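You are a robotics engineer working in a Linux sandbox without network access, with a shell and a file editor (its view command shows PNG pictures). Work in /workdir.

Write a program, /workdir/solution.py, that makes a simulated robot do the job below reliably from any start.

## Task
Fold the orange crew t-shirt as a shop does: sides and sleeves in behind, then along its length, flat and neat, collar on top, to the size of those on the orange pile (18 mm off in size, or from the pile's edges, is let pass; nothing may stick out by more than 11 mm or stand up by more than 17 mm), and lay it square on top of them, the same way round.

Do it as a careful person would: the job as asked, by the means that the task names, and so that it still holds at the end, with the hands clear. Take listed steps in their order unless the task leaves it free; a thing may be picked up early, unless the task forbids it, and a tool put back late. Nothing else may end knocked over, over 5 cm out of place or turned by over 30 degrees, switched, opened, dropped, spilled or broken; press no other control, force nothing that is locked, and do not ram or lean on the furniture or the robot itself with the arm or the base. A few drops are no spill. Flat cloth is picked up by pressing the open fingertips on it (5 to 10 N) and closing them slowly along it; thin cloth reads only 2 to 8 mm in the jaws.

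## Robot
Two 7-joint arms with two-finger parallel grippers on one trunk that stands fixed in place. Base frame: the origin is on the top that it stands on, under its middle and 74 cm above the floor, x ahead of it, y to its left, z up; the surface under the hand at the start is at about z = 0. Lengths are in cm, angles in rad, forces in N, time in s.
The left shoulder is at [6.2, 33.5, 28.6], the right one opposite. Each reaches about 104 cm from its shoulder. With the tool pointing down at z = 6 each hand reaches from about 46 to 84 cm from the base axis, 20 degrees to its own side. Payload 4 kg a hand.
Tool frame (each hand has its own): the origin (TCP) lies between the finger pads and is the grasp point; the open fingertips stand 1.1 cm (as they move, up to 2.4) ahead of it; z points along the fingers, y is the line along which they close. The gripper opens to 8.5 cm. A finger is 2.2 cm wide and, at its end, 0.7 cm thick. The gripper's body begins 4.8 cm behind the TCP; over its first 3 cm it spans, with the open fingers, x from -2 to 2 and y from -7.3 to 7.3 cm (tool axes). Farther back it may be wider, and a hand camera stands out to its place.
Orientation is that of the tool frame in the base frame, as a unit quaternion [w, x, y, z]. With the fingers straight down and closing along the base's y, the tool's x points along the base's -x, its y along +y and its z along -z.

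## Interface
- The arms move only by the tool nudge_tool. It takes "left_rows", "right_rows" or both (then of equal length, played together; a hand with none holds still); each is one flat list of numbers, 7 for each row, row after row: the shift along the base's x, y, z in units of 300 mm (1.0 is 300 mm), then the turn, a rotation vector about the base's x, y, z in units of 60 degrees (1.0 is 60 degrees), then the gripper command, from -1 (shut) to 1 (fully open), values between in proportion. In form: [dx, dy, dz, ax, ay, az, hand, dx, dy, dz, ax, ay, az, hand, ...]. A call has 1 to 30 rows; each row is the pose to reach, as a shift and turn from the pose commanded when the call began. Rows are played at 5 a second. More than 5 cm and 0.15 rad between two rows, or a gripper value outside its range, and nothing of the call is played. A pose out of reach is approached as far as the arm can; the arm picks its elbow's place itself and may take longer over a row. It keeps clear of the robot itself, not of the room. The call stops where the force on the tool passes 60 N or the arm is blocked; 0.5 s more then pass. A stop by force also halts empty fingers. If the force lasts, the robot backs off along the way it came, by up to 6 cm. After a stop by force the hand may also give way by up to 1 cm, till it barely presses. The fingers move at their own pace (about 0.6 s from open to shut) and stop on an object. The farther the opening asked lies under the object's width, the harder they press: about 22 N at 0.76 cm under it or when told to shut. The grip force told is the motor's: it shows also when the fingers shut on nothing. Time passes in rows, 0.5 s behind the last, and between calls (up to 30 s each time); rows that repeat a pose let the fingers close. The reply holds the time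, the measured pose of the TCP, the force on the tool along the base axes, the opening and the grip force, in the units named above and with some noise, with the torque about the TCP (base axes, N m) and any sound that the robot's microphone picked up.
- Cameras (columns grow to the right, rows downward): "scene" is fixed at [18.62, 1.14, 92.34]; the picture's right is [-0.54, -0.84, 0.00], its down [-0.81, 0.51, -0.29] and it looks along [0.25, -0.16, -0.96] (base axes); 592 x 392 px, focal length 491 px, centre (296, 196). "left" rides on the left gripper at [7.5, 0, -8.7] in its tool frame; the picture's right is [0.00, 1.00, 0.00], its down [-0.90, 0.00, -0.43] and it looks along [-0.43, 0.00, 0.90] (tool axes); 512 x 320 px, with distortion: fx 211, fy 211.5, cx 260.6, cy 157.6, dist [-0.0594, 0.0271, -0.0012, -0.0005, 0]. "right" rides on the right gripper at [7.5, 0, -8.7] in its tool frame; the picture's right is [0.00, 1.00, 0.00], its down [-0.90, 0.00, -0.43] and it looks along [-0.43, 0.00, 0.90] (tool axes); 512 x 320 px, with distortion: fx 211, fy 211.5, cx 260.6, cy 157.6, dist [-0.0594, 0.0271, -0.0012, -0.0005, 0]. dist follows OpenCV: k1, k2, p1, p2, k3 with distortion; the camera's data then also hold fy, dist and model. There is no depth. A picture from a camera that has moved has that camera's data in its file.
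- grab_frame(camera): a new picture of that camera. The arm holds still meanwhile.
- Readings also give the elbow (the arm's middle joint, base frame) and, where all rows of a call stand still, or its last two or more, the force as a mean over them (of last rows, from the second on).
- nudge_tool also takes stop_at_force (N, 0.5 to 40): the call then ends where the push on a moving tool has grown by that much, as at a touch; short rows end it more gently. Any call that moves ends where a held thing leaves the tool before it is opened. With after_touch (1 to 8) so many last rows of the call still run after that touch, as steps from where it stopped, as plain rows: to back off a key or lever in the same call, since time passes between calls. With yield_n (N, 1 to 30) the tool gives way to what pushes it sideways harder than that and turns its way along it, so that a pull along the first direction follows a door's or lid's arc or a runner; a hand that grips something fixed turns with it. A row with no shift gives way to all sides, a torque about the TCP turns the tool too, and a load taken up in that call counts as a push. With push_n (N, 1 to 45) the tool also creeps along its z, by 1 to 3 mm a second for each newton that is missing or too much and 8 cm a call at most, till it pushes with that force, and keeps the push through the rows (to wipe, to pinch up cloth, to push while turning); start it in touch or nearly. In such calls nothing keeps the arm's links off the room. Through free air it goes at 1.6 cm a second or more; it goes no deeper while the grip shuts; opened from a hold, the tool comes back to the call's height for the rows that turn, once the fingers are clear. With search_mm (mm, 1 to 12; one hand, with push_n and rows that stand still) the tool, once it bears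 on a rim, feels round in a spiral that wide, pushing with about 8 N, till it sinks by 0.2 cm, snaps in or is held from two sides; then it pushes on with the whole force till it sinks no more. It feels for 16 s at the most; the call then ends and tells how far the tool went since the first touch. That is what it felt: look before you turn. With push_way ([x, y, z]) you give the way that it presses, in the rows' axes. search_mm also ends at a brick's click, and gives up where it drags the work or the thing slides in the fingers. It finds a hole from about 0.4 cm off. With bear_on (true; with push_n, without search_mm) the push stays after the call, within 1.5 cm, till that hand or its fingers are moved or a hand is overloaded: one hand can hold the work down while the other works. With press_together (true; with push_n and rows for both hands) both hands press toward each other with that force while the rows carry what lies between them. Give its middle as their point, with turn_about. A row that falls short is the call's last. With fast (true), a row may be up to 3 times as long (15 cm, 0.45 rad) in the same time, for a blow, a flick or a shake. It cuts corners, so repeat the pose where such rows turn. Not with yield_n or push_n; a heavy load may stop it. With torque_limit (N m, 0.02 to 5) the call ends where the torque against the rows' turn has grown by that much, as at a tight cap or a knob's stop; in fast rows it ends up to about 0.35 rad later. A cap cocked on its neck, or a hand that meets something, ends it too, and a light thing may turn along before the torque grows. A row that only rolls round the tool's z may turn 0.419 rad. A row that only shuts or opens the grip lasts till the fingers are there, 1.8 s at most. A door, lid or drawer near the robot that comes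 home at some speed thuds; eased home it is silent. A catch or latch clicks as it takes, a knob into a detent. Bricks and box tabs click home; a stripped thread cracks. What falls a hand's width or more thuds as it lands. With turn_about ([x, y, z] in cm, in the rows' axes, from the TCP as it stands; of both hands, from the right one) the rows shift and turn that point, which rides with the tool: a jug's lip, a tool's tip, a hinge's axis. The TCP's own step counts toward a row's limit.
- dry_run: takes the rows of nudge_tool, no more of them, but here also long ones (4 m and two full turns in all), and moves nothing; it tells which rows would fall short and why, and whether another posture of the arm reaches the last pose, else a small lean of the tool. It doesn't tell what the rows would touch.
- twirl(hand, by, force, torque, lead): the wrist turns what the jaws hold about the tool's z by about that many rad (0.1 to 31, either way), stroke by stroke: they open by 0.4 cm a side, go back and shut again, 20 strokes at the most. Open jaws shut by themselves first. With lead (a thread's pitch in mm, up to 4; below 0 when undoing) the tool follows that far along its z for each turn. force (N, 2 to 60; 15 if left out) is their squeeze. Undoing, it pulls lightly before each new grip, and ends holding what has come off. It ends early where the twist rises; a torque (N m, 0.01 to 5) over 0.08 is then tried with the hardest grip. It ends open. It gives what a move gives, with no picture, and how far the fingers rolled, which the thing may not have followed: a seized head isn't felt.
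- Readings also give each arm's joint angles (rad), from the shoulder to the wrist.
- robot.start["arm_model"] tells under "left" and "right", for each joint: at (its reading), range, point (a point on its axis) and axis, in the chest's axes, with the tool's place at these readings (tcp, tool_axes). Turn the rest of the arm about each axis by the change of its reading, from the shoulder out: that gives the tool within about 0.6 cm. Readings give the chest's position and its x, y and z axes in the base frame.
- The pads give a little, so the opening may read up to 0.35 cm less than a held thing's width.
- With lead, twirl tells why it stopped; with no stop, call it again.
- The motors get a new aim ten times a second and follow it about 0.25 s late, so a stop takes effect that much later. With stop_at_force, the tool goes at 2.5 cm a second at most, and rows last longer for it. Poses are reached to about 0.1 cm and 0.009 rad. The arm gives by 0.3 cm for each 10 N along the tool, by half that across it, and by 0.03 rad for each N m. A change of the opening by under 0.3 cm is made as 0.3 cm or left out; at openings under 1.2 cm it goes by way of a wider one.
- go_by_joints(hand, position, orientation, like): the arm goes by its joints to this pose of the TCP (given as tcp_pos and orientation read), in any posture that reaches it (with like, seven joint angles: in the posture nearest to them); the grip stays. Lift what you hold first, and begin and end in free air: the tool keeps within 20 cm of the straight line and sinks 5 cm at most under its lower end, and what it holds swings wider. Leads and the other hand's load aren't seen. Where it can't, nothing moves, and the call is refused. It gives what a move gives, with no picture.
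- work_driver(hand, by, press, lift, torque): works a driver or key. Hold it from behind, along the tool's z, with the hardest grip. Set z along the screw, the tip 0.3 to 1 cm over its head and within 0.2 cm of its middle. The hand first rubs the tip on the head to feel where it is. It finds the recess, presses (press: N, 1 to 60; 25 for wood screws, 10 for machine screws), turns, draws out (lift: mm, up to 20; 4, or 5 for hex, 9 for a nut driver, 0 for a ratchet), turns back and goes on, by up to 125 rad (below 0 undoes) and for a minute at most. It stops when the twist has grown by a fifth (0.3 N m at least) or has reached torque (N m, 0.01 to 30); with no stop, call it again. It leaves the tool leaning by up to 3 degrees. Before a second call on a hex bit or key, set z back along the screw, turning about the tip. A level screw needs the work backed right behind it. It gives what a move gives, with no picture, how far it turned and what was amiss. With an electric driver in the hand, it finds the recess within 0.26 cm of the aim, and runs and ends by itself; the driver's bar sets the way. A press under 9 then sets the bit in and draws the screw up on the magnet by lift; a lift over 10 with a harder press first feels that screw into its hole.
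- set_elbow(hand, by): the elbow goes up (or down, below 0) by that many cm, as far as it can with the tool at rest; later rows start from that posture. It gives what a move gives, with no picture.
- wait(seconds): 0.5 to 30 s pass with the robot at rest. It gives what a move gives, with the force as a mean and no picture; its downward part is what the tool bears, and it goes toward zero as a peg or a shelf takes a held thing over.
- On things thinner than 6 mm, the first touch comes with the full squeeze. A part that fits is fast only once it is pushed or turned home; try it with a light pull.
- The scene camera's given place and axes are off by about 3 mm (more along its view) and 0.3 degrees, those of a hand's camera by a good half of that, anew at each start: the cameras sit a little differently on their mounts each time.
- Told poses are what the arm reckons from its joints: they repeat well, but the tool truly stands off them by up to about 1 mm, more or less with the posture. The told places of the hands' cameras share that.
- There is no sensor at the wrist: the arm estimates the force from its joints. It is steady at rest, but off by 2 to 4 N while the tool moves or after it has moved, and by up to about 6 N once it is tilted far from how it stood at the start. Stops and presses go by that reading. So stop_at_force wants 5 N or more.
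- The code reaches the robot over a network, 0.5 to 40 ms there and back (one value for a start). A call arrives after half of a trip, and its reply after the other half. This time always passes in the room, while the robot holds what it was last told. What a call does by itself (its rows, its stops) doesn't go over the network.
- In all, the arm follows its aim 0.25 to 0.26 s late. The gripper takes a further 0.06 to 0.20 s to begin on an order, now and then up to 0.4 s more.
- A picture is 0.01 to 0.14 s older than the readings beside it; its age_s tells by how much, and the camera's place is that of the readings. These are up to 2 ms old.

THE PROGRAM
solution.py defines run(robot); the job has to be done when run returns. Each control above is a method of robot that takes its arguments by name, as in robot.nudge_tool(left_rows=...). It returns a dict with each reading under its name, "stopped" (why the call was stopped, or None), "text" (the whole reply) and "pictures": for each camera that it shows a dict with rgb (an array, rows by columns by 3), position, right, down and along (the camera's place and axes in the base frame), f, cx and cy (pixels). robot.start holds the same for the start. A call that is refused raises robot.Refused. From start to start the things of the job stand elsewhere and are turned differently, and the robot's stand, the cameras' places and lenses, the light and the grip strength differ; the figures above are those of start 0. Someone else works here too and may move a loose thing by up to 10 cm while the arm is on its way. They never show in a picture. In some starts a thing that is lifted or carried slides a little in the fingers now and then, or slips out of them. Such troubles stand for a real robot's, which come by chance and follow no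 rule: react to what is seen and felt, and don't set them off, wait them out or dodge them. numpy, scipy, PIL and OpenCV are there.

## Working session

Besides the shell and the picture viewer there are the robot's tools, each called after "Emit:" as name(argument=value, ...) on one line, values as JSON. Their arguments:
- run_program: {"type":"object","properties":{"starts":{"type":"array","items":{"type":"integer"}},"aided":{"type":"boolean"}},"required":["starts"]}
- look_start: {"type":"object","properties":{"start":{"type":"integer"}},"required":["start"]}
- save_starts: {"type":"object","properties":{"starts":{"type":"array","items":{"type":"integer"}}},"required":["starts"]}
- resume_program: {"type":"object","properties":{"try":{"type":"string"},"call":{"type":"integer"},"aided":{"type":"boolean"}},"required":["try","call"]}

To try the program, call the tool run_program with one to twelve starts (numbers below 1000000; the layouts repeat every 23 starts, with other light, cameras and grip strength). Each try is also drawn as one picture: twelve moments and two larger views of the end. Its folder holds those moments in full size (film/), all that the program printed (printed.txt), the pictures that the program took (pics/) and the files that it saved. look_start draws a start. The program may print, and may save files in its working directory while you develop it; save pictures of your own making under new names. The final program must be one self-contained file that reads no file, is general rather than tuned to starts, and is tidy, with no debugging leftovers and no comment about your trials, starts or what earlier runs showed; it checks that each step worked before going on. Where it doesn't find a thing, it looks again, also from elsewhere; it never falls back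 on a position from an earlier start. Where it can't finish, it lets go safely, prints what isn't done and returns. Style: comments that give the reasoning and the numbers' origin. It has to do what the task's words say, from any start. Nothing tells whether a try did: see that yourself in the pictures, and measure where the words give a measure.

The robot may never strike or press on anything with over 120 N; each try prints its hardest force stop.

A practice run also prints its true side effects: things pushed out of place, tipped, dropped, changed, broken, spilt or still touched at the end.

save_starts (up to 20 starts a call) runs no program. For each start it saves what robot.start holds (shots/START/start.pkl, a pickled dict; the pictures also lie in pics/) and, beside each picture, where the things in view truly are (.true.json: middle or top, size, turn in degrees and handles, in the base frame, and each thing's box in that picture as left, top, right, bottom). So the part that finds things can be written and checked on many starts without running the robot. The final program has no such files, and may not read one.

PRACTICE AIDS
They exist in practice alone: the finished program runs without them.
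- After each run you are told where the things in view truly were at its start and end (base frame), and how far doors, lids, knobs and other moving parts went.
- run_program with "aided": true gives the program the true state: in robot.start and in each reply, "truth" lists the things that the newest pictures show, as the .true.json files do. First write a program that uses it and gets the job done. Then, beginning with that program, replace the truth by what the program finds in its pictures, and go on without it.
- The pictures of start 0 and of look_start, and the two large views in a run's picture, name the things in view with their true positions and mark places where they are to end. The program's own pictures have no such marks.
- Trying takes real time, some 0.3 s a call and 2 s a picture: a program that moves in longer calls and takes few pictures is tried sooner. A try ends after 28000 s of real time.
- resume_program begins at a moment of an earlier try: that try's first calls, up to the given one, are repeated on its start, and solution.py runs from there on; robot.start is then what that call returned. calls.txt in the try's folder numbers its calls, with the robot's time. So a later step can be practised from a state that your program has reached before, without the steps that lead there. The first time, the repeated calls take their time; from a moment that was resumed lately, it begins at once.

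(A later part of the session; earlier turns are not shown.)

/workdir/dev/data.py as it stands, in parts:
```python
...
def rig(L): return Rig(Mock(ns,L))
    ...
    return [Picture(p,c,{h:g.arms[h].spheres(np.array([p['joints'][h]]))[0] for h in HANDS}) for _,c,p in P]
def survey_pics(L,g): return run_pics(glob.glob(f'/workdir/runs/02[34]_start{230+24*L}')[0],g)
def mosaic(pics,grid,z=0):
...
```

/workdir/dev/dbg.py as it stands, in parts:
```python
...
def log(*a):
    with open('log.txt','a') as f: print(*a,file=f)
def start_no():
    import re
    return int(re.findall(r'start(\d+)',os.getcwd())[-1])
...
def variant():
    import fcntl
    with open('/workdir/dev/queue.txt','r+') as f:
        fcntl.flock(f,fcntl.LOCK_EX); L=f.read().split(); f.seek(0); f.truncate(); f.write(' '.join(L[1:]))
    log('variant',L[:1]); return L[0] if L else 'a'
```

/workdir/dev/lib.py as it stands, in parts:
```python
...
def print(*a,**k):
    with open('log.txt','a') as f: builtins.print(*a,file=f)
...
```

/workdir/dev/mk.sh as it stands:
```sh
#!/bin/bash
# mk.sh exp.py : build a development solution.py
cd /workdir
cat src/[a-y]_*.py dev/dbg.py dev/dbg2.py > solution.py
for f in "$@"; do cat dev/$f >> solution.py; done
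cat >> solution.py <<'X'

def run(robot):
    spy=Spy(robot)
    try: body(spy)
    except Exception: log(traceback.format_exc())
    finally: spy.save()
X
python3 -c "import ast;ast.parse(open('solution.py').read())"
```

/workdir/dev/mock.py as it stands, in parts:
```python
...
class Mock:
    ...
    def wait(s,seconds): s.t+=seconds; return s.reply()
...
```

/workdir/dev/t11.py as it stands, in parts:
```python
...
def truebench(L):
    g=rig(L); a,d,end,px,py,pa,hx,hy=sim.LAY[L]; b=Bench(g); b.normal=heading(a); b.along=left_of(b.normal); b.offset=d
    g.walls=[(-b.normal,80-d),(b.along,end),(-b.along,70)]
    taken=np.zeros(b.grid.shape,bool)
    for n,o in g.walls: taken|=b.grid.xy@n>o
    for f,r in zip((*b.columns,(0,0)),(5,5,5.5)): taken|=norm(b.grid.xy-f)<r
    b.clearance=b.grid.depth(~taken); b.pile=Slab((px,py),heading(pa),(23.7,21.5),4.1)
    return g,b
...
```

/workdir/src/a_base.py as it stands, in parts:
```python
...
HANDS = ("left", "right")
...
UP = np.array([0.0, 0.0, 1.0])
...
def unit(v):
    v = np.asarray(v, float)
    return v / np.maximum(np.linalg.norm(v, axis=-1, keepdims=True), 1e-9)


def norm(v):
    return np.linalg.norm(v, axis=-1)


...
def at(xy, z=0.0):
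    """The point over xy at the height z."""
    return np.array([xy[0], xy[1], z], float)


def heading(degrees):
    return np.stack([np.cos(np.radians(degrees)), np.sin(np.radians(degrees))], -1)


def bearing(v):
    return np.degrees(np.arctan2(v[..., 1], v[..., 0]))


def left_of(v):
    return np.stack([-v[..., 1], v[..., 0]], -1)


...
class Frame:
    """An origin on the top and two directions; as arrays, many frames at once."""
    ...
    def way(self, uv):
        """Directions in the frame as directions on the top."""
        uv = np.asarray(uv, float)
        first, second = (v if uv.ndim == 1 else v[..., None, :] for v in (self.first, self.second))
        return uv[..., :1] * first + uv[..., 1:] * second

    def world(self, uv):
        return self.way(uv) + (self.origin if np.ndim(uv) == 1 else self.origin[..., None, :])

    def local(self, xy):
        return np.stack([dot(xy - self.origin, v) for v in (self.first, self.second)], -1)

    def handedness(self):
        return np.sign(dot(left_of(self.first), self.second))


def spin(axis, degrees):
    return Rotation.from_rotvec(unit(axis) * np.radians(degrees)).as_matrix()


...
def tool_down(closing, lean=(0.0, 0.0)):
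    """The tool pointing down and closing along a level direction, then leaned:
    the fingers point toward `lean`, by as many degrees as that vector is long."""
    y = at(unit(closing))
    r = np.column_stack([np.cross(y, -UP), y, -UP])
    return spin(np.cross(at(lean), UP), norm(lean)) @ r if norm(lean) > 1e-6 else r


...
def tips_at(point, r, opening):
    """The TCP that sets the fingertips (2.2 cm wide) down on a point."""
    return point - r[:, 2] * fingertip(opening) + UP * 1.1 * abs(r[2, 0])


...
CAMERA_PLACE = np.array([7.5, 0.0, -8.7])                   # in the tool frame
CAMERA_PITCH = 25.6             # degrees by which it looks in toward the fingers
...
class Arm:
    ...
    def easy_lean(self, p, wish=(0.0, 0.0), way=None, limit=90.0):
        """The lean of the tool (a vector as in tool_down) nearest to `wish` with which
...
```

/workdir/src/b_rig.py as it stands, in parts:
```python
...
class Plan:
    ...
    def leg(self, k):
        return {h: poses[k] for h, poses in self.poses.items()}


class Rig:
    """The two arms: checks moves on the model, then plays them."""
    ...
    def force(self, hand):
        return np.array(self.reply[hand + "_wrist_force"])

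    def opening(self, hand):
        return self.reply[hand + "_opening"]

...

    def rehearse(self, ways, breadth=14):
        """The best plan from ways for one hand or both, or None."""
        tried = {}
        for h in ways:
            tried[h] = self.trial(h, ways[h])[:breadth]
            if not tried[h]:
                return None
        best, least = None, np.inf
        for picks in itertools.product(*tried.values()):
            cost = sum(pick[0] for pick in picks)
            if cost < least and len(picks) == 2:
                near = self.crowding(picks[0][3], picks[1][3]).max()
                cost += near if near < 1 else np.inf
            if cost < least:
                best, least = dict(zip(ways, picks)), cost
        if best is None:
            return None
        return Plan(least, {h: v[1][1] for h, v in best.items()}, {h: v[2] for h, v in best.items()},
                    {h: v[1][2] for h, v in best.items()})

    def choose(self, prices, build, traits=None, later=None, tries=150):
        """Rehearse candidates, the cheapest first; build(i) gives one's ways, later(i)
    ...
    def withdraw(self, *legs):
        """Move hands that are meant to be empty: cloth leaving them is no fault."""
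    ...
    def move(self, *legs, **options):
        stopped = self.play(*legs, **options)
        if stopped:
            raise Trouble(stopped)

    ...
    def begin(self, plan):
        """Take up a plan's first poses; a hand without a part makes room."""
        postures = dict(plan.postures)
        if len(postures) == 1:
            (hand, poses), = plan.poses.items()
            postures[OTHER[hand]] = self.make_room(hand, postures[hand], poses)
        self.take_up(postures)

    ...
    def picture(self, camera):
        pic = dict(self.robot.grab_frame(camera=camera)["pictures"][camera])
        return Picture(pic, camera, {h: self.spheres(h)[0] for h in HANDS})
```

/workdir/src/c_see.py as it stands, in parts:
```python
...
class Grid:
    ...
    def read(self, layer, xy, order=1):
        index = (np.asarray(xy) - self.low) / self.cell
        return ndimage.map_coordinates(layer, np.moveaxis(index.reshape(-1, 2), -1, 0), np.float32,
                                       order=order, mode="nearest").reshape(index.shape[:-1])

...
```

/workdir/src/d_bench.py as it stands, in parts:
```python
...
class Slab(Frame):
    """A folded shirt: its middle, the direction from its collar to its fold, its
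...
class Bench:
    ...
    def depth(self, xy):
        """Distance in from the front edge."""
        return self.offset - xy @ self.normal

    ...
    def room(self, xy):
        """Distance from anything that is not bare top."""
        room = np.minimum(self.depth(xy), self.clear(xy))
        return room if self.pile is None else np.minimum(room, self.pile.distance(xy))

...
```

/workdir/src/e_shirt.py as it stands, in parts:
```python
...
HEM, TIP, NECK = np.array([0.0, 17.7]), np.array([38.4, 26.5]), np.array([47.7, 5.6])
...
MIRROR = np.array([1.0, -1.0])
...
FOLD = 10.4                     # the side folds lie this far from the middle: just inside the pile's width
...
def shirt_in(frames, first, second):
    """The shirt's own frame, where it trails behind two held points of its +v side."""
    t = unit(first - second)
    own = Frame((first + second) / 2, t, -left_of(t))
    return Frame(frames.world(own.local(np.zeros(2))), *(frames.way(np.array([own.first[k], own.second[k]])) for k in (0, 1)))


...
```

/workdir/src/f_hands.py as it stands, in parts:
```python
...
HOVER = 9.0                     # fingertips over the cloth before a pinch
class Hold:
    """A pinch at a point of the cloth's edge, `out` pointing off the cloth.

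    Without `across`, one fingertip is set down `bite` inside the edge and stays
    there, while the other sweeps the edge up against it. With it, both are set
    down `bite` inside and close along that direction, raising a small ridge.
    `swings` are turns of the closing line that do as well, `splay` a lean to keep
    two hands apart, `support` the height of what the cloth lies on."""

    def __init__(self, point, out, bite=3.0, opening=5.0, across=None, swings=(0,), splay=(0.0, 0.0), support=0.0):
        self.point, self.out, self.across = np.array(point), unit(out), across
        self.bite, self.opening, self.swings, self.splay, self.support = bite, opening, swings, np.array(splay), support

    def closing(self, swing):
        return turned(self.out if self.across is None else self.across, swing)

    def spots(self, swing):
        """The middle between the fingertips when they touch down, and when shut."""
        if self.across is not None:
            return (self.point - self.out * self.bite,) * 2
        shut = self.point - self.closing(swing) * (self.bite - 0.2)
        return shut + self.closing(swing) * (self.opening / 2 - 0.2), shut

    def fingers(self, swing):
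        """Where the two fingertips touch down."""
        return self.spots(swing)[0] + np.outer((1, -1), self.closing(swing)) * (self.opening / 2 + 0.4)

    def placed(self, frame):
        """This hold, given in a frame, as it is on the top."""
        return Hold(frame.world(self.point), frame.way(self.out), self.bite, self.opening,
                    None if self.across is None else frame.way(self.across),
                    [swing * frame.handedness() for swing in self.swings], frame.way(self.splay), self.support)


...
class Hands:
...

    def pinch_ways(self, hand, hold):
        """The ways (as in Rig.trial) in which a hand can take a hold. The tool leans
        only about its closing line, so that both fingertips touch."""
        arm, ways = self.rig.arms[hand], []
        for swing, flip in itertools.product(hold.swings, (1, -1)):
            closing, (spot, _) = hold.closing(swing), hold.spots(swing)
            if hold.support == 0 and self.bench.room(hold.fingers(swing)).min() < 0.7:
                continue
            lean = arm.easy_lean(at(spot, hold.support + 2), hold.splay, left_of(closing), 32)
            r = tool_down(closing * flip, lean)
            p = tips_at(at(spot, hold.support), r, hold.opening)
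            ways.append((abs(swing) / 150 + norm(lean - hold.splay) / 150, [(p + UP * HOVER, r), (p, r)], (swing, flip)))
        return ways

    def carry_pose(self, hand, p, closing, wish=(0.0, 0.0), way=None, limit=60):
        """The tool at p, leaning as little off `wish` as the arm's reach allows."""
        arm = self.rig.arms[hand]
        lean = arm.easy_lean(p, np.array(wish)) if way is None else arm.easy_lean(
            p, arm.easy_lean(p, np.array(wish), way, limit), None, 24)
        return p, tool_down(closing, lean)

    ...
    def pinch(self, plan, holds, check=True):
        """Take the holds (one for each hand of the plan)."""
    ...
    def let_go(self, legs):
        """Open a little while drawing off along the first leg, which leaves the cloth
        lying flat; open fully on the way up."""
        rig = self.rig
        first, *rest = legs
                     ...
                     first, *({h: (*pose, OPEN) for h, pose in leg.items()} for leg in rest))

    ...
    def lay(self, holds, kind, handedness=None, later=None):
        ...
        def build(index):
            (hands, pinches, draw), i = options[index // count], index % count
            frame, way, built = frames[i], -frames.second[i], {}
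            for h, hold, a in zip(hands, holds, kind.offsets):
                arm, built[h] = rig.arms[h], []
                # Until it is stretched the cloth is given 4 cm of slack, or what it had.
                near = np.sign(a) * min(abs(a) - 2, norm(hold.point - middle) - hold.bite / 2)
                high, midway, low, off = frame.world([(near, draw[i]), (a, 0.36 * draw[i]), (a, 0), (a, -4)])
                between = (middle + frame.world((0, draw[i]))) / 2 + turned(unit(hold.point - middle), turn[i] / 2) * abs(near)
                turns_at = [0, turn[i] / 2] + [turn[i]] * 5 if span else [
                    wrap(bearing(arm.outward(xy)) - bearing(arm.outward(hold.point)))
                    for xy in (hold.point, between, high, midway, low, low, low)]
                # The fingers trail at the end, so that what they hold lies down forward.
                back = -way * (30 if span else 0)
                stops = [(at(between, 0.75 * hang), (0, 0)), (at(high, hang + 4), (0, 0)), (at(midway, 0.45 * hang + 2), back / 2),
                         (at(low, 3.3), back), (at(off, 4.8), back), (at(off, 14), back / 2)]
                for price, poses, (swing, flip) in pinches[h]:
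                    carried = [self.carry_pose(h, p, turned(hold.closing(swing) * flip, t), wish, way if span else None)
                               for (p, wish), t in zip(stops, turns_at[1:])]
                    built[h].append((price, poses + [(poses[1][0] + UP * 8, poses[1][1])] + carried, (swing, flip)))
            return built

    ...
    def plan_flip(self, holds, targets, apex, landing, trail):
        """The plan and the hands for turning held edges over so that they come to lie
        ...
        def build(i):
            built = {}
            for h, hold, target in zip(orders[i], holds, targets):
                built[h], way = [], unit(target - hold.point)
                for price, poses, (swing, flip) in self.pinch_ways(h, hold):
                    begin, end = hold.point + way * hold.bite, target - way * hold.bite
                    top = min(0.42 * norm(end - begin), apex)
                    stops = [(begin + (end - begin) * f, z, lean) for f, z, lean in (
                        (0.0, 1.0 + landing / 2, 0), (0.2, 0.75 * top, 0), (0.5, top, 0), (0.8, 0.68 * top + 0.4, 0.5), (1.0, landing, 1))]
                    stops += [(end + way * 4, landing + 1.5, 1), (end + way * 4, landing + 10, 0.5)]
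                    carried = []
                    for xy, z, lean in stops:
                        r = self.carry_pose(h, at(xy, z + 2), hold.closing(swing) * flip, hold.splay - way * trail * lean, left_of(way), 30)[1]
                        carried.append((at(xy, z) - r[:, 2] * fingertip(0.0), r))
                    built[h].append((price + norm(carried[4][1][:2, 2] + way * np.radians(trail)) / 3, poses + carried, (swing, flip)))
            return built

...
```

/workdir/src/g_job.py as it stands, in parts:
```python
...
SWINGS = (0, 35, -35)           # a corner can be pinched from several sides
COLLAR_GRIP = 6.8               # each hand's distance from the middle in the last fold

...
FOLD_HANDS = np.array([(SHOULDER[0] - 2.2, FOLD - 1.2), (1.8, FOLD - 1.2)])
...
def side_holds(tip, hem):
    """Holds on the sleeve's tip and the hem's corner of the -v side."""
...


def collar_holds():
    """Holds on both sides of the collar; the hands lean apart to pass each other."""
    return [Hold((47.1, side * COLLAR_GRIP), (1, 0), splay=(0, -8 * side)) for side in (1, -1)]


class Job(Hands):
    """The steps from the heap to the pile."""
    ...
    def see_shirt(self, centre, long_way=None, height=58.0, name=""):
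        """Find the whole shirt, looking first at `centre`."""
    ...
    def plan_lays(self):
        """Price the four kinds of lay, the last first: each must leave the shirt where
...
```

View /workdir/dev/v.png

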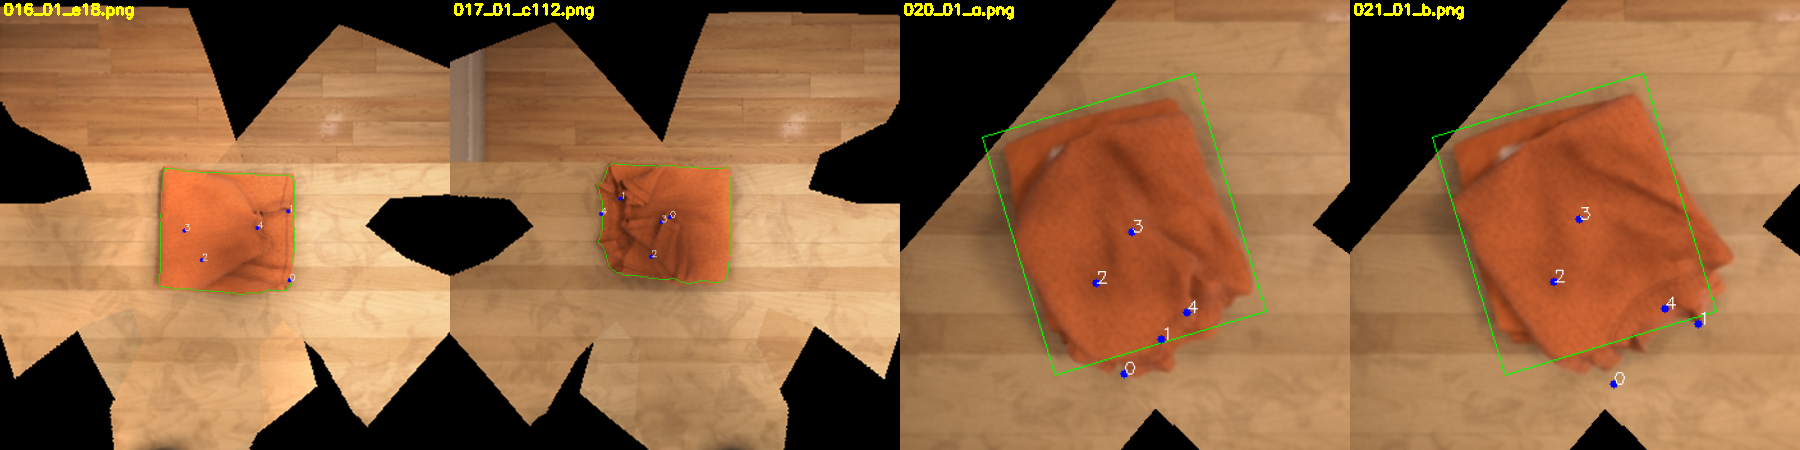

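```bash
cd /workdir && python3 - <<'E'
p='src/f_hands.py'; s=open(p).read()
s=s.replace('''`swings` are turns of the closing line that do as well, `splay` a lean to keep
    two hands apart,''','''`swings` are turns of the closing line that do as well, `splays` leans that keep
    two hands apart,''')
s=s.replace("splay=(0.0, 0.0), support=0.0):","splays=((0, 0),), support=0.0):").replace("self.swings, self.splay, self.support = bite, opening, swings, np.array(splay), support","self.swings, self.splays, self.support = bite, opening, swings, np.array(splays, float), support")
s=s.replace("frame.way(self.splay)","frame.way(self.splays)")
a=s.index('    def pinch_ways('); b=s.index('    def carry_pose(')
s=s[:a]+'''    def pinch_ways(self, hand, hold):
        """The ways (as in Rig.trial) in which a hand can take a hold. The tool leans
        only about its closing line, so that both fingertips touch."""
        arm, ways = self.rig.arms[hand], []
        for swing, splay, flip in itertools.product(hold.swings, hold.splays, (1, -1)):
            closing, (spot, _) = hold.closing(swing), hold.spots(swing)
            if hold.support == 0 and self.bench.room(hold.fingers(swing)).min() < 0.7:
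                continue
            side = left_of(closing)
            lean = arm.easy_lean(at(spot, hold.support + 2), side * (splay @ side), side, 36 - norm(splay) / 2)
            r = tool_down(closing * flip, lean)
            p = tips_at(at(spot, hold.support), r, hold.opening)
            ways.append(((abs(swing) + norm(lean)) / 150, [(p + UP * HOVER, r), (p, r)], (swing, flip, tuple(splay))))
        return ways

'''+s[b:]
s=s.replace("for price, poses, (swing, flip) in pinches[h]:","for price, poses, note in pinches[h]:\n                    swing, flip, _ = note").replace("+ carried, (swing, flip)))","+ carried, note))")
s=s.replace("for price, poses, (swing, flip) in self.pinch_ways(h, hold):","for price, poses, note in self.pinch_ways(h, hold):\n                    swing, flip, splay = note")
s=s.replace("hold.closing(swing) * flip, hold.splay - way * trail * lean, left_of(way), 30)[1]","hold.closing(swing) * flip, splay - way * trail * lean)[1]")
open(p,'w').write(s)
p='src/g_job.py'; s=open(p).read()
s=s.replace("(1, 0), splay=(0, -8 * side))","(1, 0), splays=[(0, -lean * side) for lean in (-8, 4, 16, 26)])").replace("COLLAR_GRIP = 6.8 ","COLLAR_GRIP = 7.2 ")
open(p,'w').write(s)
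p='src/b_rig.py'; s=open(p).read()
s=s.replace("def rehearse(self, ways, breadth=14):","def rehearse(self, ways, breadth=24):")
open(p,'w').write(s)
E
cat > dev/t12.py <<'E'
from t11 import *
import time
def later(j,frame):
    s=shirt_in(frame,*FOLD_HANDS); c=[]
    H=[h.placed(s) for h in side_holds(TIP*MIRROR,HEM*MIRROR)]
    C=[h.placed(s) for h in collar_holds()]
    for a in((H,[s.world(s.local(h.point)*MIRROR-(0,2*FOLD)) for h in H],12,.8,25),(C,[s.world(s.local(h.point)*(0,1)) for h in C],8,1.9,0)):
        try: c.append(j.plan_flip(*a)[0].cost)
        except Trouble: c.append(9)
    return c
def job(L):
    g,b=truebench(L); j=Job(g.robot); j.rig=g; j.bench=b; j.plan_lays(); return j
def go(L):
    j=job(L); K=j.fold; out=''
    P=np.min([p for d in K.draws.values() for p,_ in d],0); T=np.c_[K.frames.origin/7,K.frames.first*3]
    for hd in(1,-1):
        o=np.where(K.frames.handedness()==hd,P,np.inf); res=[]
        for n in range(8):
            i=o.argmin(); o+=.5*(norm(T-T[i])<1); o[i]=np.inf; c=later(j,K.frames[i]); res.append((P[i]+sum(c),P[i],K.own[i],*c,*K.frames.origin[i],bearing(-K.frames.second[i])))
        out+=f'{L} {hd:+d} first {np.array(res[0])[1:]} best {np.array(min(res))[1:]}\n'
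    return out
if __name__=='__main__':
    from multiprocessing import Pool
    with Pool(2) as p:
        for r in p.imap(go,eval(sys.argv[1])): print(r,end='',flush=True)
E
cd dev; export OMP_NUM_THREADS=1; time python3 t12.py 'range(23)' | sed 's/  */ /g'
```

```text
0 +1 first [ 0.8 0.4 0.6 9. 24. -26. -120. ] best [ 1.5 0.8 0.2 0.7 56. -26. -0. ]
0 -1 first [ 0.8 0.5 9. 9. 20. -34. -150. ] best [ 0.9 0.4 0.2 0.8 22. -22. -170. ]
1 +1 first [ 2.8 2.3 9. 9. 20. -26. -120. ] best [ 3.4 0.7 0.4 0.5 50. -28. -0. ]
1 -1 first [ 1.9 1.3 0.4 9. 18. -30. -170. ] best [ 2.3 1.1 0.9 1.1 18. -14. -170. ]
2 +1 first [ 0.4 0.3 9. 2.2 26. 28. 130. ] best [ 1.1 0.4 0.2 1.2 20. 28. 170. ]
2 -1 first [ 0.8 0.2 0.1 0.4 48. 4. -40. ] best [ 0.8 0.2 0.1 0.4 50. 4. -40. ]
3 +1 first [ 3.3 2.3 9. 9. 2. -20. -90. ] best [ 3.3 2.3 9. 9. 2. -20. -90. ]
3 -1 first [ 3.4 1.7 9. 1. 42. -8. -10. ] best [ 3.4 1.7 9. 1. 42. -8. -10. ]
4 +1 first [ 2.6 1.9 1.8 1.4 20. 34. 170. ] best [ 2.6 1.9 1.8 1.4 20. 34. 170. ]
4 -1 first [ 2.7 1.9 9. 9. 40. 34. 70. ] best [ 2.8 2.2 0.9 9. 40. 28. 60. ]
5 +1 first [ 0.4 0.3 9. 2.2 26. 28. 130. ] best [ 1. 0.4 0.2 1.2 20. 28. 170. ]
5 -1 first [ 0.8 0.2 0.1 0.3 48. 4. -40. ] best [ 0.8 0.2 0.1 0.3 50. 4. -40. ]
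6 +1 first [ 3.5 2.2 9. 9. 4. -20. -80. ] best [ 5.1 1. 0.9 0.8 46. -32. -0. ]
6 -1 first [ 4. 3. 9. 9. 2. -20. -100.] best [ 4. 3. 9. 9. 2. -20. -100.]
7 +1 first [ 0.4 0.3 9. 2.2 26. 28. 130. ] best [ 1.1 0.4 0.2 1.2 20. 28. 170. ]
7 -1 first [ 0.8 0.2 0.1 0.3 48. 4. -40. ] best [ 0.8 0.2 0.1 0.3 50. 4. -40. ]
8 +1 first [ 3. 2.1 9. 9. 2. -20. -90. ] best [ 4.2 2.6 2.1 9. 6. -16. -50. ]
8 -1 first [ 3. 2.1 9. 9. 2. 20. 90. ] best [ 4.2 2.6 2.2 9. 6. 16. 50. ]
9 +1 first [ 2.2 0.7 0.2 9. 18. 28. -170. ] best [ 2.3 1.4 0.4 1.4 20. 34. 180. ]
9 -1 first [ 2.8 1.4 0.3 0.5 42. 2. -40. ] best [ 2.8 1.4 0.3 0.5 42. 2. -40. ]
10 +1 first [ 0.4 0.2 9. 1.5 32. 24. 120. ] best [ 0.9 0.5 0.1 0.8 24. 26. 160. ]
10 -1 first [ 0.5 0.2 0.1 0.4 48. -4. -50. ] best [ 0.5 0.2 0.1 0.3 52. 2. -40. ]
11 +1 first [ 1.6 0.9 9. 9. 18. 30. 140. ] best [ 2.5 1.4 0.5 9. 18. 36. -170. ]
11 -1 first [ 1.8 0.5 0.3 0.5 44. 4. -40. ] best [ 1.8 0.5 0.3 0.5 44. 4. -40. ]
12 +1 first [ 0.4 0.2 9. 1.6 32. 24. 120. ] best [ 0.8 0.4 0.1 0.8 24. 26. 160. ]
12 -1 first [ 0.5 0.2 0.1 0.5 48. -4. -50. ] best [ 0.5 0.2 0.1 0.4 52. 2. -40. ]
13 +1 first [ 0.8 0.5 9. 9. 20. 32. 140. ] best [ 1.7 0.7 0.2 9. 18. 28. 180. ]
13 -1 first [ 1.5 0.2 0.4 0.4 46. 6. -40. ] best [ 1.5 0.2 0.4 0.4 46. 6. -40. ]
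14 +1 first [ 0.8 0.3 1. 1. 20. 4. 150. ] best [ 0.9 0.4 0.2 0.5 22. 10. 160. ]
14 -1 first [ 0.8 0.3 1.1 1. 20. -4. -150. ] best [ 0.9 0.4 0.2 0.4 22. -10. -160. ]
15 +1 first [ 1.9 1.1 9. 1.7 18. 36. 170. ] best [ 2.2 1.1 0.2 1.4 20. 30. 180. ]
15 -1 first [ 2. 1.4 0.5 0.5 44. 0. -40. ] best [ 2.2 1.3 0.1 0.5 44. 2. -40. ]
16 +1 first [ 0.8 0.5 9. 1.4 20. 34. 150. ] best [ 2.1 1.3 0.7 1. 22. 36. 180. ]
16 -1 first [ 1.5 0.2 0.4 0.4 46. 6. -40. ] best [ 1.5 0.2 0.4 0.4 46. 6. -40. ]
17 +1 first [ 0.8 0.5 9. 1.4 20. 34. 150. ] best [ 1.1 0.6 0.9 1.3 20. 34. 170. ]
17 -1 first [ 1.5 0.2 0.4 0.4 46. 6. -40. ] best [ 1.5 0.2 0.4 0.4 46. 6. -40. ]
18 +1 first [ 3.2 0.5 0.4 0.5 50. -30. -0. ] best [ 3.2 0.5 0.4 0.5 50. -30. -0. ]
18 -1 first [ 1.7 1. 0.4 9. 18. -30. -170. ] best [ 1.7 1. 0.4 9. 18. -30. -170. ]
19 +1 first [ 1.3 0.3 9. 1. 16. 6. 160. ] best [ 2. 0.6 0.6 0.5 50. -2. -0. ]
19 -1 first [ 1.3 0.3 9. 1. 16. -6. -160. ] best [ 1.6 0.5 0.6 0.6 50. 0. -0. ]
20 +1 first [ 0.4 0.3 9. 2.2 26. 28. 130. ] best [ 1.4 0.5 0.2 1.2 20. 28. 170. ]
20 -1 first [ 0.8 0.2 0.1 0.3 48. 4. -40. ] best [ 0.8 0.2 0.1 0.3 50. 4. -40. ]
21 +1 first [ 2.8 2.7 9. 1. 24. 34. 150. ] best [ 3.1 2.4 0.1 1.2 20. 28. 170. ]
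21 -1 first [ 3.1 2.2 9. 9. 2. 20. 90. ] best [ 3.5 2.8 0.2 0.5 54. 18. -20. ]
22 +1 first [ 0.4 0.3 9. 2.2 26. 28. 130. ] best [ 1.1 0.4 0.2 1.1 20. 28. 170. ]
22 -1 first [ 0.8 0.2 0.1 0.3 48. 4. -40. ] best [ 0.8 0.2 0.1 0.3 50. 4. -40. ]
real	3m3.593s
user	5m5.410s
sys	0m6.483s
```

```bash
cd /workdir && cat > dev/setup.py <<'E'
def resumed(robot):
    import sys; sys.path.insert(0,'/workdir/dev'); from sim import LAY
    j=Job(robot); g,b=j.rig,j.bench; a,d,end,px,py,pa,hx,hy=LAY[start_no()%23]; b.normal=heading(a); b.along=left_of(b.normal); b.offset=d
    g.walls=[(-b.normal,80-d),(b.along,end),(-b.along,70)]; taken=np.zeros(b.grid.shape,bool)
    for n,o in g.walls: taken|=b.grid.xy@n>o
    for f in (*b.columns,(0,0)): taken|=norm(b.grid.xy-f)<6
    b.clearance=b.grid.depth(~taken); b.pile=Slab((px,py),heading(pa),(23.7,21.5),4.1); b.learn=lambda p:None
    g.grip={h:g.opening(h) if g.opening(h)>1 else 0. for h in HANDS}
    return j
def corners(j): return np.array(j.rig.robot.truth['shirt']['own_corners'])[:,:2]
E
cat > dev/exp5.py <<'E'
def shove(j,spots,closing,ends,turn,force=5):
    g=j.rig
    def build(i):
        return {h:[(0,[(at(s,11),r),(at(s,2),r),(at(e,2),spin(UP,turn)@r),(at(e,11),spin(UP,turn)@r)],None) for r in (tool_down(closing*f,g.arms[h].easy_lean(at((s+e)/2,2),way=left_of(closing),limit=30)) for f in(1,-1))] for h,s,e in zip(orders[i],spots,ends)}
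    orders=list(itertools.permutations(HANDS,len(spots))); i,plan=g.choose([0,0],build); g.begin(plan); hs=orders[i]
    z={h:2.5 for h in hs}; leg=lambda k:{h:(at(plan.poses[h][k][0],1.1+z[h]),plan.poses[h][k][1]) for h in hs}
    g.move(leg(1)); f0={h:g.force(h)[2] for h in hs}
    while True:
        go=[h for h in hs if g.force(h)[2]-f0[h]<force and z[h]>0]
        if not go: break
        for h in go: z[h]-=.6 if z[h]>1.5 else .25
        g.move(leg(1))
    g.move(leg(2)|{'step':1.}); g.withdraw(plan.leg(3))
def body(robot):
    v=variant(); j=resumed(robot); F=34.7
    if v in 'abc':
        cloth=j.see_shirt(np.array([40,0.]),name='before'); C=corners(j); log(C)
        def tip(): return Hold(corners(j)[3]+(-.3,0),(-1,0),2.5,4.5,swings=(0,30,-30)),np.array([2*F-19.3,12.8])
        def hem(k=1.5): return Hold(corners(j)[0]+(-.3,k),(-1,0),2.5,4.5,swings=(0,30,-30)),np.array([2*F-28.6,C[0,1]+k])
        if v=='c':
            H,T=zip(tip(),hem(8)); j.flip(H,T,12,.8,25)
        else:
            for k,f in enumerate((tip,hem) if v=='a' else (hem,tip)):
                H,T=f(); j.check_edge=lambda *a:0; j.flip([H],[T],12,.8,25)
                if k==0: j.see_shirt(np.array([42,0.]),name='first')
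        j.see_shirt(np.array([44,0.]),name=v,height=50)
    else:
        s=Frame((45,0),heading(85),heading(175)); e=Frame((35,-10),heading(60),heading(150))
        if v=='d': P=[(13,0),(-13,0)]; shove(j,s.world(P),s.second,e.world(P),-25)
        if v=='e': shove(j,s.world([(-17,0)]),s.second,s.world([(-32,6)]),-12)
        j.see_shirt(np.array([40,-10.]),name=v,height=50)
    robot.wait(seconds=.5)
E
dev/mk.sh setup.py exp5.py; echo a b c d e > dev/queue.txt; sed -n 76,82p runs/013_start60/calls.txt | cut -c1-150
```

```text
76 191.3 s go_by_joints
77 191.3 s grab_frame
78 191.4 s grab_frame
79 192.5 s wait
```

Emit:
resume_program(try="013_start60", call=79, aided=true)

```text
start 60: the program ran to its end; ended at 258 s after 31 calls; force stops 0; side effects: none; picture: runs/030_start60/film.png
truly, at the start (base frame, cm): orange crew t-shirt middle [39.8, 39.5, 3.0], its own corners (two of the hem, then the upper outer ends) [[47.7, 38.4, 0.2], [40.6, 42.5, 0.5], [40.0, 48.2, 0.1], [46.3, 31.3, 0.1]], the middle of its top edge [29.7, 40.8, 0.9], 18% lying open; folded orange t-shirt middle [35.8, 67.7, 3.1], turned 107.0 degrees; folded orange t-shirt middle [34.8, 66.4, 1.0], turned 105.0 degrees
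truly, at the end (base frame, cm): orange crew t-shirt middle [47.5, 2.6, 0.8], its own corners (two of the hem, then the upper outer ends) [[40.3, -22.1, 3.0], [49.6, -21.3, 1.7], [42.2, 15.7, 1.3], [49.4, 11.8, 1.5]], the middle of its top edge [50.9, 24.6, 0.2], 53% lying open; folded orange t-shirt middle [35.8, 67.7, 3.1], turned 107.0 degrees; folded orange t-shirt middle [34.8, 66.4, 1.0], turned 105.0 degrees
```

Emit:
resume_program(try="013_start60", call=79, aided=true)

```text
start 60: the program ran to its end; ended at 258 s after 31 calls; force stops 0; side effects: none; picture: runs/031_start60/film.png
truly, at the start (base frame, cm): orange crew t-shirt middle [39.8, 39.5, 3.0], its own corners (two of the hem, then the upper outer ends) [[47.7, 38.4, 0.2], [40.6, 42.5, 0.5], [40.0, 48.2, 0.1], [46.3, 31.3, 0.1]], the middle of its top edge [29.7, 40.8, 0.9], 18% lying open; folded orange t-shirt middle [35.8, 67.7, 3.1], turned 107.0 degrees; folded orange t-shirt middle [34.8, 66.4, 1.0], turned 105.0 degrees
truly, at the end (base frame, cm): orange crew t-shirt middle [47.0, 2.8, 0.8], its own corners (two of the hem, then the upper outer ends) [[40.4, -20.5, 1.6], [49.1, -21.6, 1.7], [42.1, 15.7, 1.5], [50.1, 12.1, 1.9]], the middle of its top edge [50.7, 24.7, 0.2], 54% lying open; folded orange t-shirt middle [35.8, 67.7, 3.1], turned 107.0 degrees; folded orange t-shirt middle [34.8, 66.4, 1.0], turned 105.0 degrees
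```

Emit:
resume_program(try="013_start60", call=79, aided=true)

```text
start 60: the program ran to its end; ended at 236 s after 21 calls; force stops 0; side effects: none; picture: runs/032_start60/film.png
truly, at the start (base frame, cm): orange crew t-shirt middle [39.8, 39.5, 3.0], its own corners (two of the hem, then the upper outer ends) [[47.7, 38.4, 0.2], [40.6, 42.5, 0.5], [40.0, 48.2, 0.1], [46.3, 31.3, 0.1]], the middle of its top edge [29.7, 40.8, 0.9], 18% lying open; folded orange t-shirt middle [35.8, 67.7, 3.1], turned 107.0 degrees; folded orange t-shirt middle [34.8, 66.4, 1.0], turned 105.0 degrees
truly, at the end (base frame, cm): orange crew t-shirt middle [47.2, 2.6, 0.8], its own corners (two of the hem, then the upper outer ends) [[37.0, -20.7, 1.0], [49.4, -21.8, 1.7], [41.9, 15.4, 1.2], [49.7, 12.6, 1.2]], the middle of its top edge [50.1, 24.6, 0.2], 51% lying open; folded orange t-shirt middle [35.8, 67.7, 3.1], turned 107.0 degrees; folded orange t-shirt middle [34.8, 66.4, 1.0], turned 105.0 degrees
```

Emit:
resume_program(try="014_start60", call=90, aided=true)

```text
start 60: the program ran to its end; ended at 270 s after 17 calls; force stops 0; side effects: none; picture: runs/033_start60/film.png
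truly, at the start (base frame, cm): orange crew t-shirt middle [39.8, 39.5, 3.0], its own corners (two of the hem, then the upper outer ends) [[47.7, 38.4, 0.2], [40.6, 42.5, 0.5], [40.0, 48.2, 0.1], [46.3, 31.3, 0.1]], the middle of its top edge [29.7, 40.8, 0.9], 18% lying open; folded orange t-shirt middle [35.8, 67.7, 3.1], turned 107.0 degrees; folded orange t-shirt middle [34.8, 66.4, 1.0], turned 105.0 degrees
truly, at the end (base frame, cm): orange crew t-shirt middle [37.4, -8.2, 0.7], its own corners (two of the hem, then the upper outer ends) [[19.7, -27.2, 1.9], [30.2, -31.3, 1.7], [38.0, 5.4, 1.1], [42.8, 0.3, 2.4]], the middle of its top edge [49.1, 10.8, 0.2], 55% lying open
```

Emit:
resume_program(try="014_start60", call=90, aided=true)

```text
start 60: the program ran to its end; ended at 260 s after 16 calls; force stops 0; side effects: none; picture: runs/034_start60/film.png
truly, at the start (base frame, cm): orange crew t-shirt middle [39.8, 39.5, 3.0], its own corners (two of the hem, then the upper outer ends) [[47.7, 38.4, 0.2], [40.6, 42.5, 0.5], [40.0, 48.2, 0.1], [46.3, 31.3, 0.1]], the middle of its top edge [29.7, 40.8, 0.9], 18% lying open; folded orange t-shirt middle [35.8, 67.7, 3.1], turned 107.0 degrees; folded orange t-shirt middle [34.8, 66.4, 1.0], turned 105.0 degrees
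truly, at the end (base frame, cm): orange crew t-shirt middle [40.7, -10.6, 0.7], its own corners (two of the hem, then the upper outer ends) [[30.5, -35.0, 2.1], [43.4, -34.8, 1.7], [36.0, 2.2, 1.4], [42.5, -0.6, 2.4]], the middle of its top edge [44.2, 11.5, 0.2], 56% lying open
```

```bash
cd /workdir && cat > dev/tt.py <<'E'
# tt.py cols size glob... : sheet of top views (cropped about the middle by CROP)
import sys,glob,cv2,numpy as np,os,re
c,W=int(sys.argv[1]),int(sys.argv[2]); k=float(os.environ.get('CROP',1))
key=lambda f:[int(x) for x in re.findall(r'\d+',f)]
fs=sorted({f for g in sys.argv[3:] for f in glob.glob('/workdir/runs/'+g)},key=key); ims=[]
for f in fs:
    a=cv2.imread(f); h,w=a.shape[:2]; a=a[int(h*(1-k)/2):int(h*(1+k)/2),int(w*(1-k)/2):int(w*(1+k)/2)]
    s=W/max(a.shape[:2]); a=cv2.resize(a,None,fx=s,fy=s,interpolation=cv2.INTER_AREA)[:W,:W]; im=np.zeros((W,W,3),'u1'); im[:a.shape[0],:a.shape[1]]=a
    d=f.split('/')[-2]; t=f"{d[:3]}s{d.split('start')[1]}L{key(d)[1]%23} {f.split('/')[-1][:-4].replace('top_','')}"
    cv2.putText(im,t,(3,13),0,.45,(0,0,0),3); cv2.putText(im,t,(3,13),0,.45,(0,255,255),1); ims.append(im)
while len(ims)%c: ims.append(ims[0]*0)
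cv2.imwrite('/workdir/dev/v.png',np.vstack([np.hstack(ims[i:i+c]) for i in range(0,len(ims),c)]))
E
CROP=.8 python3 dev/tt.py 4 450 '030*/top*' '03[1-4]*/top_0[2-9]*' '03[34]*/top*'; for r in runs/03[0-4]*; do grep -h "variant\|NOTE\|Trouble\|Error" $r/log.txt; grep "pic" $r/log.txt | tail -1 | awk '{print $NF}'; done
```

```text
variant ['a']
NOTE flip ('right',) 0.05 cpu 1
NOTE flip ('left',) 0.05 cpu 2
NOTE pile [35.8, 68.1] 15.88 [23.9, 21.5] 4.1 0.9897852 cpu 3
3.5
variant ['b']
NOTE flip ('left',) 0.04 cpu 1
NOTE flip ('right',) 0.05 cpu 2
NOTE pile [35.8, 68.1] 15.82 [24.0, 21.5] 4.1 0.98505104 cpu 2
3.4
variant ['c']
NOTE flip ('left', 'right') 0.16 cpu 1
NOTE pile [35.8, 68.1] 15.94 [24.0, 21.5] 4.1 0.9863273 cpu 2
4.1
variant ['d']
3.6
variant ['e']
3.7
```

View /workdir/dev/v.png

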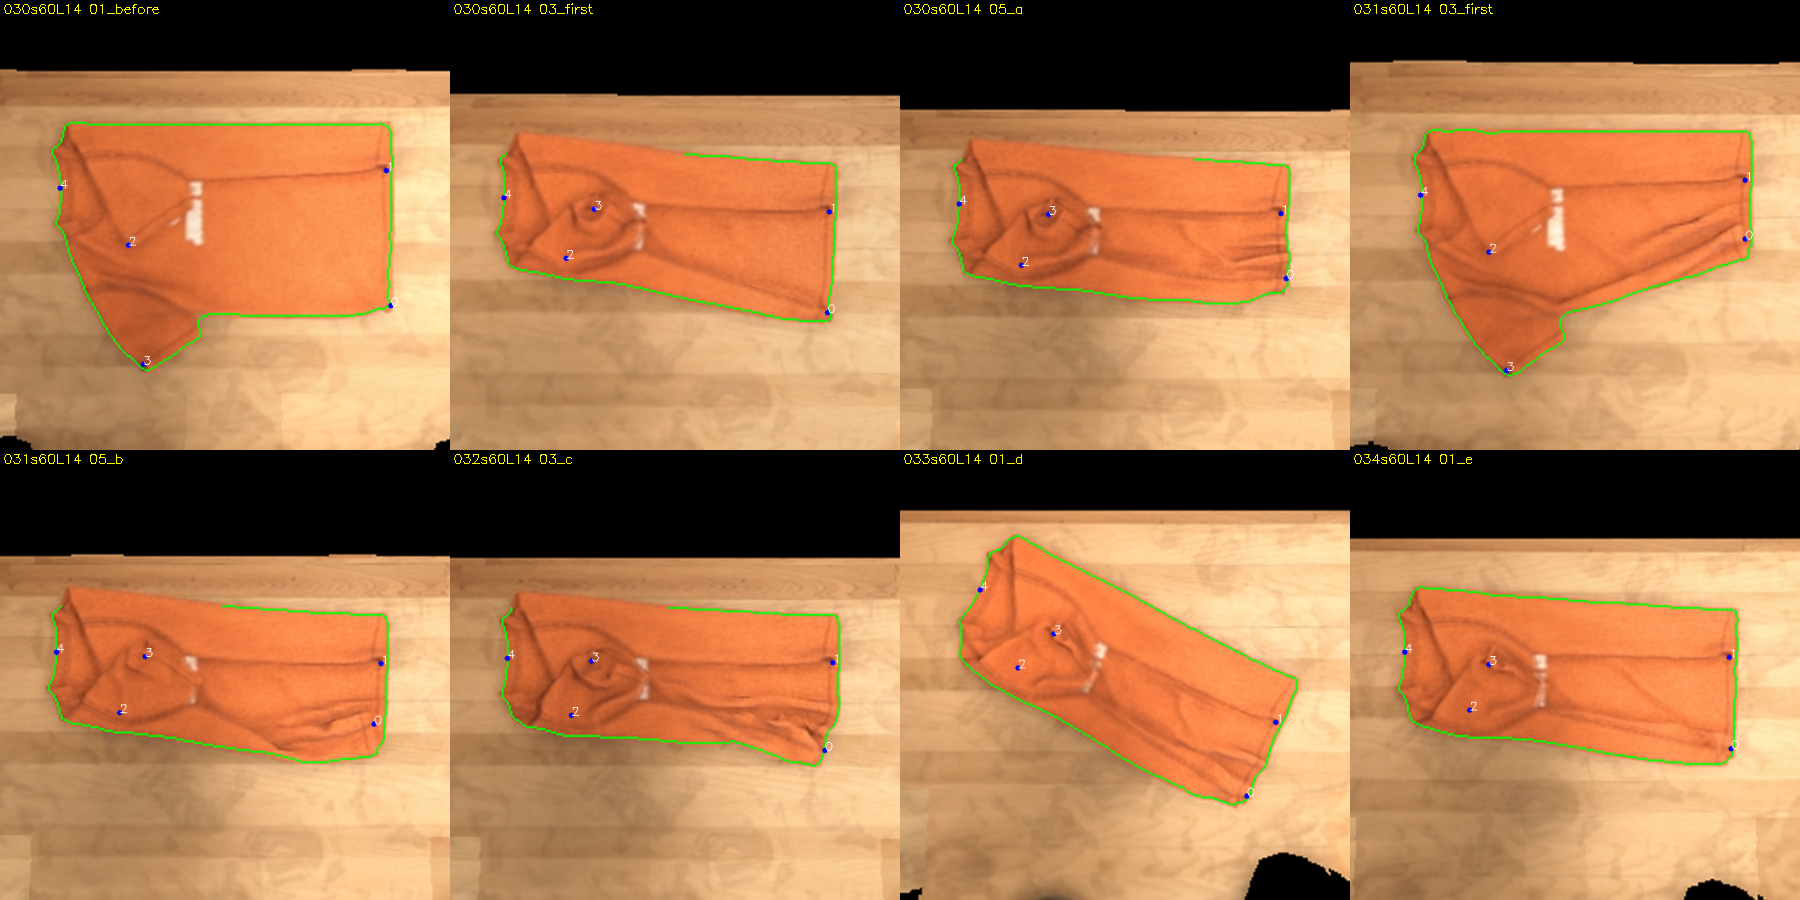

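```bash
cd /workdir && sed -n 80,112p runs/030_start60/calls.txt | tr '\n' ';'; grep -h "shirt" runs/02[5789]_start60/log.txt | grep -o "top_z[^,]*" | tr '\n' ' '
cat > dev/exp6.py <<'E'
def watch(j,eye,target,h='right'):
    g=j.rig; sight=unit(np.array(target,float)-eye); right=unit(np.cross(sight,UP)); z=spin(right,CAMERA_PITCH-15)@sight; r=np.column_stack([np.cross(right,z),right,z])
    return [(0,[(eye-r@CAMERA_PLACE,r)],None)]
def film(j,h='right'):
    p=j.rig.picture(h); j.frames.append(cv2.resize(p.rgb[20:220,130:390],None,fx=1.5,fy=1.5,interpolation=cv2.INTER_CUBIC)); cv2.imwrite('top_00_film.png',np.hstack(j.frames)[:,:,::-1])
def body(robot):
    v=variant(); j=resumed(robot); g=j.rig; j.frames=[]; h='left'
    j.see_shirt(np.array([42,0.]),name='before'); c=corners(j)[0]; log(c); F=36.0; way=np.array([1.,0]); T=2*F-c[0]+.3
    if v in('a','b'):
        b=2.5 if v=='a' else 1.5; H=Hold(c+(-.3,1.5),(-1,0),b,b+2); x0=c[0]+b; x1=T-b; r=(x1-x0)/2; l0=0
        P=[(x0,1.4,0),(x0+.4*r,.63*r,0),(x0+r,.84*r,0),(x0+1.6*r,.6*r+.4,12),(x1,.8,25)] if v=='a' else [(x0,3,0),(F,r+2,20),(x1+3,5,50),(x1+1.5,2,60)]
    if v=='c':
        H=Hold(c+(1.2,-.3),(0,-1),2.5,4.5,splays=[(30,0)]); x0=c[0]+1.2; x1=T-1.5; r=(x1-x0)/2
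        P=[(x0,2.5,-25),(F,r+.5,15),(x1+1,4,50),(x1,2,60)]
    ways=[]
    for price,poses,note in j.pinch_ways(h,H):
        y=H.spots(0)[1][1]; R=[tool_down(H.closing(0)*note[1],-way*l) for x,z,l in P]
        C=[(np.array([x,y,z])-r[:,2]*2.4,r) for (x,z,l),r in zip(P,R)]; p,r=C[-1]
        ways.append((price,poses+C+[(p+[4,0,1.5],r),(p+[4,0,10],r)],note))
    plan=g.rehearse({h:ways,'right':[(0,W[1]*len(ways[0][1]),None) for e in([38,-44,13.],[38,-44,16.],[38,-46,20.]) for W in watch(j,np.array(e),[37,-21,2])]})
    j.pinch(plan,{h:H},False); film(j)
    for k in range(len(P)):
        g.move({h:plan.poses[h][2+k]}); 
        if k!=1 or len(P)<5: film(j)
    j.let_go([{h:plan.poses[h][-2]},{h:plan.poses[h][-1]}]); film(j)
    j.see_shirt(np.array([44,0.]),name=v,height=50)
    robot.wait(seconds=.5)
E
dev/mk.sh setup.py exp6.py; echo a b c > dev/queue.txt
```

```text
80 193.9 s go_by_joints;81 204.2 s go_by_joints;82 204.2 s grab_frame;83 204.2 s grab_frame;84 207.5 s go_by_joints;85 211.2 s go_by_joints;86 212.9 s nudge_tool;87 214.6 s nudge_tool;88 217.1 s nudge_tool;89 218.2 s nudge_tool;90 219.0 s nudge_tool;91 219.9 s nudge_tool;92 225.2 s go_by_joints;93 227.8 s go_by_joints;94 227.8 s grab_frame;95 227.8 s grab_frame;96 231.7 s go_by_joints;97 235.9 s go_by_joints;98 237.6 s nudge_tool;99 239.1 s nudge_tool;100 241.0 s nudge_tool;101 242.1 s nudge_tool;102 243.6 s nudge_tool;103 244.6 s nudge_tool;104 249.3 s go_by_joints;105 252.5 s go_by_joints;106 252.5 s grab_frame;107 252.5 s grab_frame;108 256.1 s go_by_joints;109 256.1 s grab_frame;110 257.8 s wait;top_z': 4.5 top_z': 4.3 top_z': 9.6 top_z': [2.1 top_z': 4.5 top_z': 8.3 top_z': [2.1 top_z': 9.1 top_z': [2.1 top_z': 9.0 top_z': [2.1 top_z': 8.6 top_z': [2.1 top_z': 4.5 
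```

Emit:
resume_program(try="030_start60", call=93, aided=true)

```text
start 60: the program ran to its end; ended at 229 s after 4 calls; force stops 0; side effects: none; picture: runs/035_start60/film.png
truly, at the start (base frame, cm): orange crew t-shirt middle [39.8, 39.5, 3.0], its own corners (two of the hem, then the upper outer ends) [[47.7, 38.4, 0.2], [40.6, 42.5, 0.5], [40.0, 48.2, 0.1], [46.3, 31.3, 0.1]], the middle of its top edge [29.7, 40.8, 0.9], 18% lying open; folded orange t-shirt middle [35.8, 67.7, 3.1], turned 107.0 degrees; folded orange t-shirt middle [34.8, 66.4, 1.0], turned 105.0 degrees
truly, at the end (base frame, cm): orange crew t-shirt middle [47.0, 2.8, 0.7], its own corners (two of the hem, then the upper outer ends) [[34.7, -21.3, 3.2], [49.1, -21.6, 1.7], [42.4, 15.9, 1.3], [49.5, 12.0, 1.5]], the middle of its top edge [51.1, 24.8, 0.2], 55% lying open
```

Emit:
resume_program(try="030_start60", call=93, aided=true)

```text
start 60: the program ran to its end; ended at 229 s after 4 calls; force stops 0; side effects: none; picture: runs/036_start60/film.png
truly, at the start (base frame, cm): orange crew t-shirt middle [39.8, 39.5, 3.0], its own corners (two of the hem, then the upper outer ends) [[47.7, 38.4, 0.2], [40.6, 42.5, 0.5], [40.0, 48.2, 0.1], [46.3, 31.3, 0.1]], the middle of its top edge [29.7, 40.8, 0.9], 18% lying open; folded orange t-shirt middle [35.8, 67.7, 3.1], turned 107.0 degrees; folded orange t-shirt middle [34.8, 66.4, 1.0], turned 105.0 degrees
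truly, at the end (base frame, cm): orange crew t-shirt middle [47.0, 2.8, 0.7], its own corners (two of the hem, then the upper outer ends) [[34.7, -21.3, 3.2], [49.1, -21.6, 1.7], [42.4, 15.9, 1.3], [49.5, 12.0, 1.5]], the middle of its top edge [51.1, 24.8, 0.2], 55% lying open
```

Emit:
resume_program(try="030_start60", call=93, aided=true)

```text
start 60: the program ran to its end; ended at 229 s after 4 calls; force stops 0; side effects: none; picture: runs/037_start60/film.png
truly, at the start (base frame, cm): orange crew t-shirt middle [39.8, 39.5, 3.0], its own corners (two of the hem, then the upper outer ends) [[47.7, 38.4, 0.2], [40.6, 42.5, 0.5], [40.0, 48.2, 0.1], [46.3, 31.3, 0.1]], the middle of its top edge [29.7, 40.8, 0.9], 18% lying open; folded orange t-shirt middle [35.8, 67.7, 3.1], turned 107.0 degrees; folded orange t-shirt middle [34.8, 66.4, 1.0], turned 105.0 degrees
truly, at the end (base frame, cm): orange crew t-shirt middle [47.0, 2.8, 0.7], its own corners (two of the hem, then the upper outer ends) [[34.7, -21.3, 3.2], [49.1, -21.6, 1.7], [42.4, 15.9, 1.3], [49.5, 12.0, 1.5]], the middle of its top edge [51.1, 24.8, 0.2], 55% lying open
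```

```bash
cd /workdir && cat > dev/films.py <<'E'
import sys,glob,cv2,numpy as np
rows=[]
for d in sorted(d for g in sys.argv[1:] for d in glob.glob('/workdir/runs/'+g)):
    L=open(d+'/log.txt').readlines(); print(d[-12:],*[l.strip()[:100] for l in L if any(k in l for k in('variant','Trouble','Error'))],[l for l in L if 'pic[' in l][-1].strip()[-150:])
    try: a=cv2.imread(d+'/top_00_film.png'); b=cv2.imread(sorted(glob.glob(d+'/top_*'))[-1]); h,w=b.shape[:2]; b=cv2.resize(b[h//5:-h//5,w//10:-w//10],(400,300))
    except Exception: continue
    r=np.hstack([a,b]); rows.append(cv2.resize(r,(2000,int(r.shape[0]*2000/r.shape[1])),interpolation=cv2.INTER_AREA))
cv2.imwrite('/workdir/dev/v.png',np.vstack(rows))
E
python3 dev/films.py '03[5-7]*'
```

```text
/035_start60 variant ['a'] AttributeError: 'NoneType' object has no attribute 'postures' #4 pic[1] right  [[34.7, -21.3, 3.2], [49.1, -21.6, 1.7], [42.4, 15.9, 1.3], [49.5, 12.0, 1.5]] [51.1, 24.8, 0.2] 0.55 3.5[ WARN:0@0.017] global loadsave.cpp:275 findDecoder imread_('/workdir/runs/035_start60/top_00_film.png'): can't open/read file: check file path/integrity
Traceback (most recent call last):
  File "/workdir/dev/films.py", line 7, in <module>
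    r=np.hstack([a,b]); rows.append(cv2.resize(r,(2000,int(r.shape[0]*2000/r.shape[1])),interpolation=cv2.INTER_AREA))
ValueError: all the input arrays must have same number of dimensions, but the array at index 0 has 1 dimension(s) and the array at index 1 has 3 dimension(s)
```

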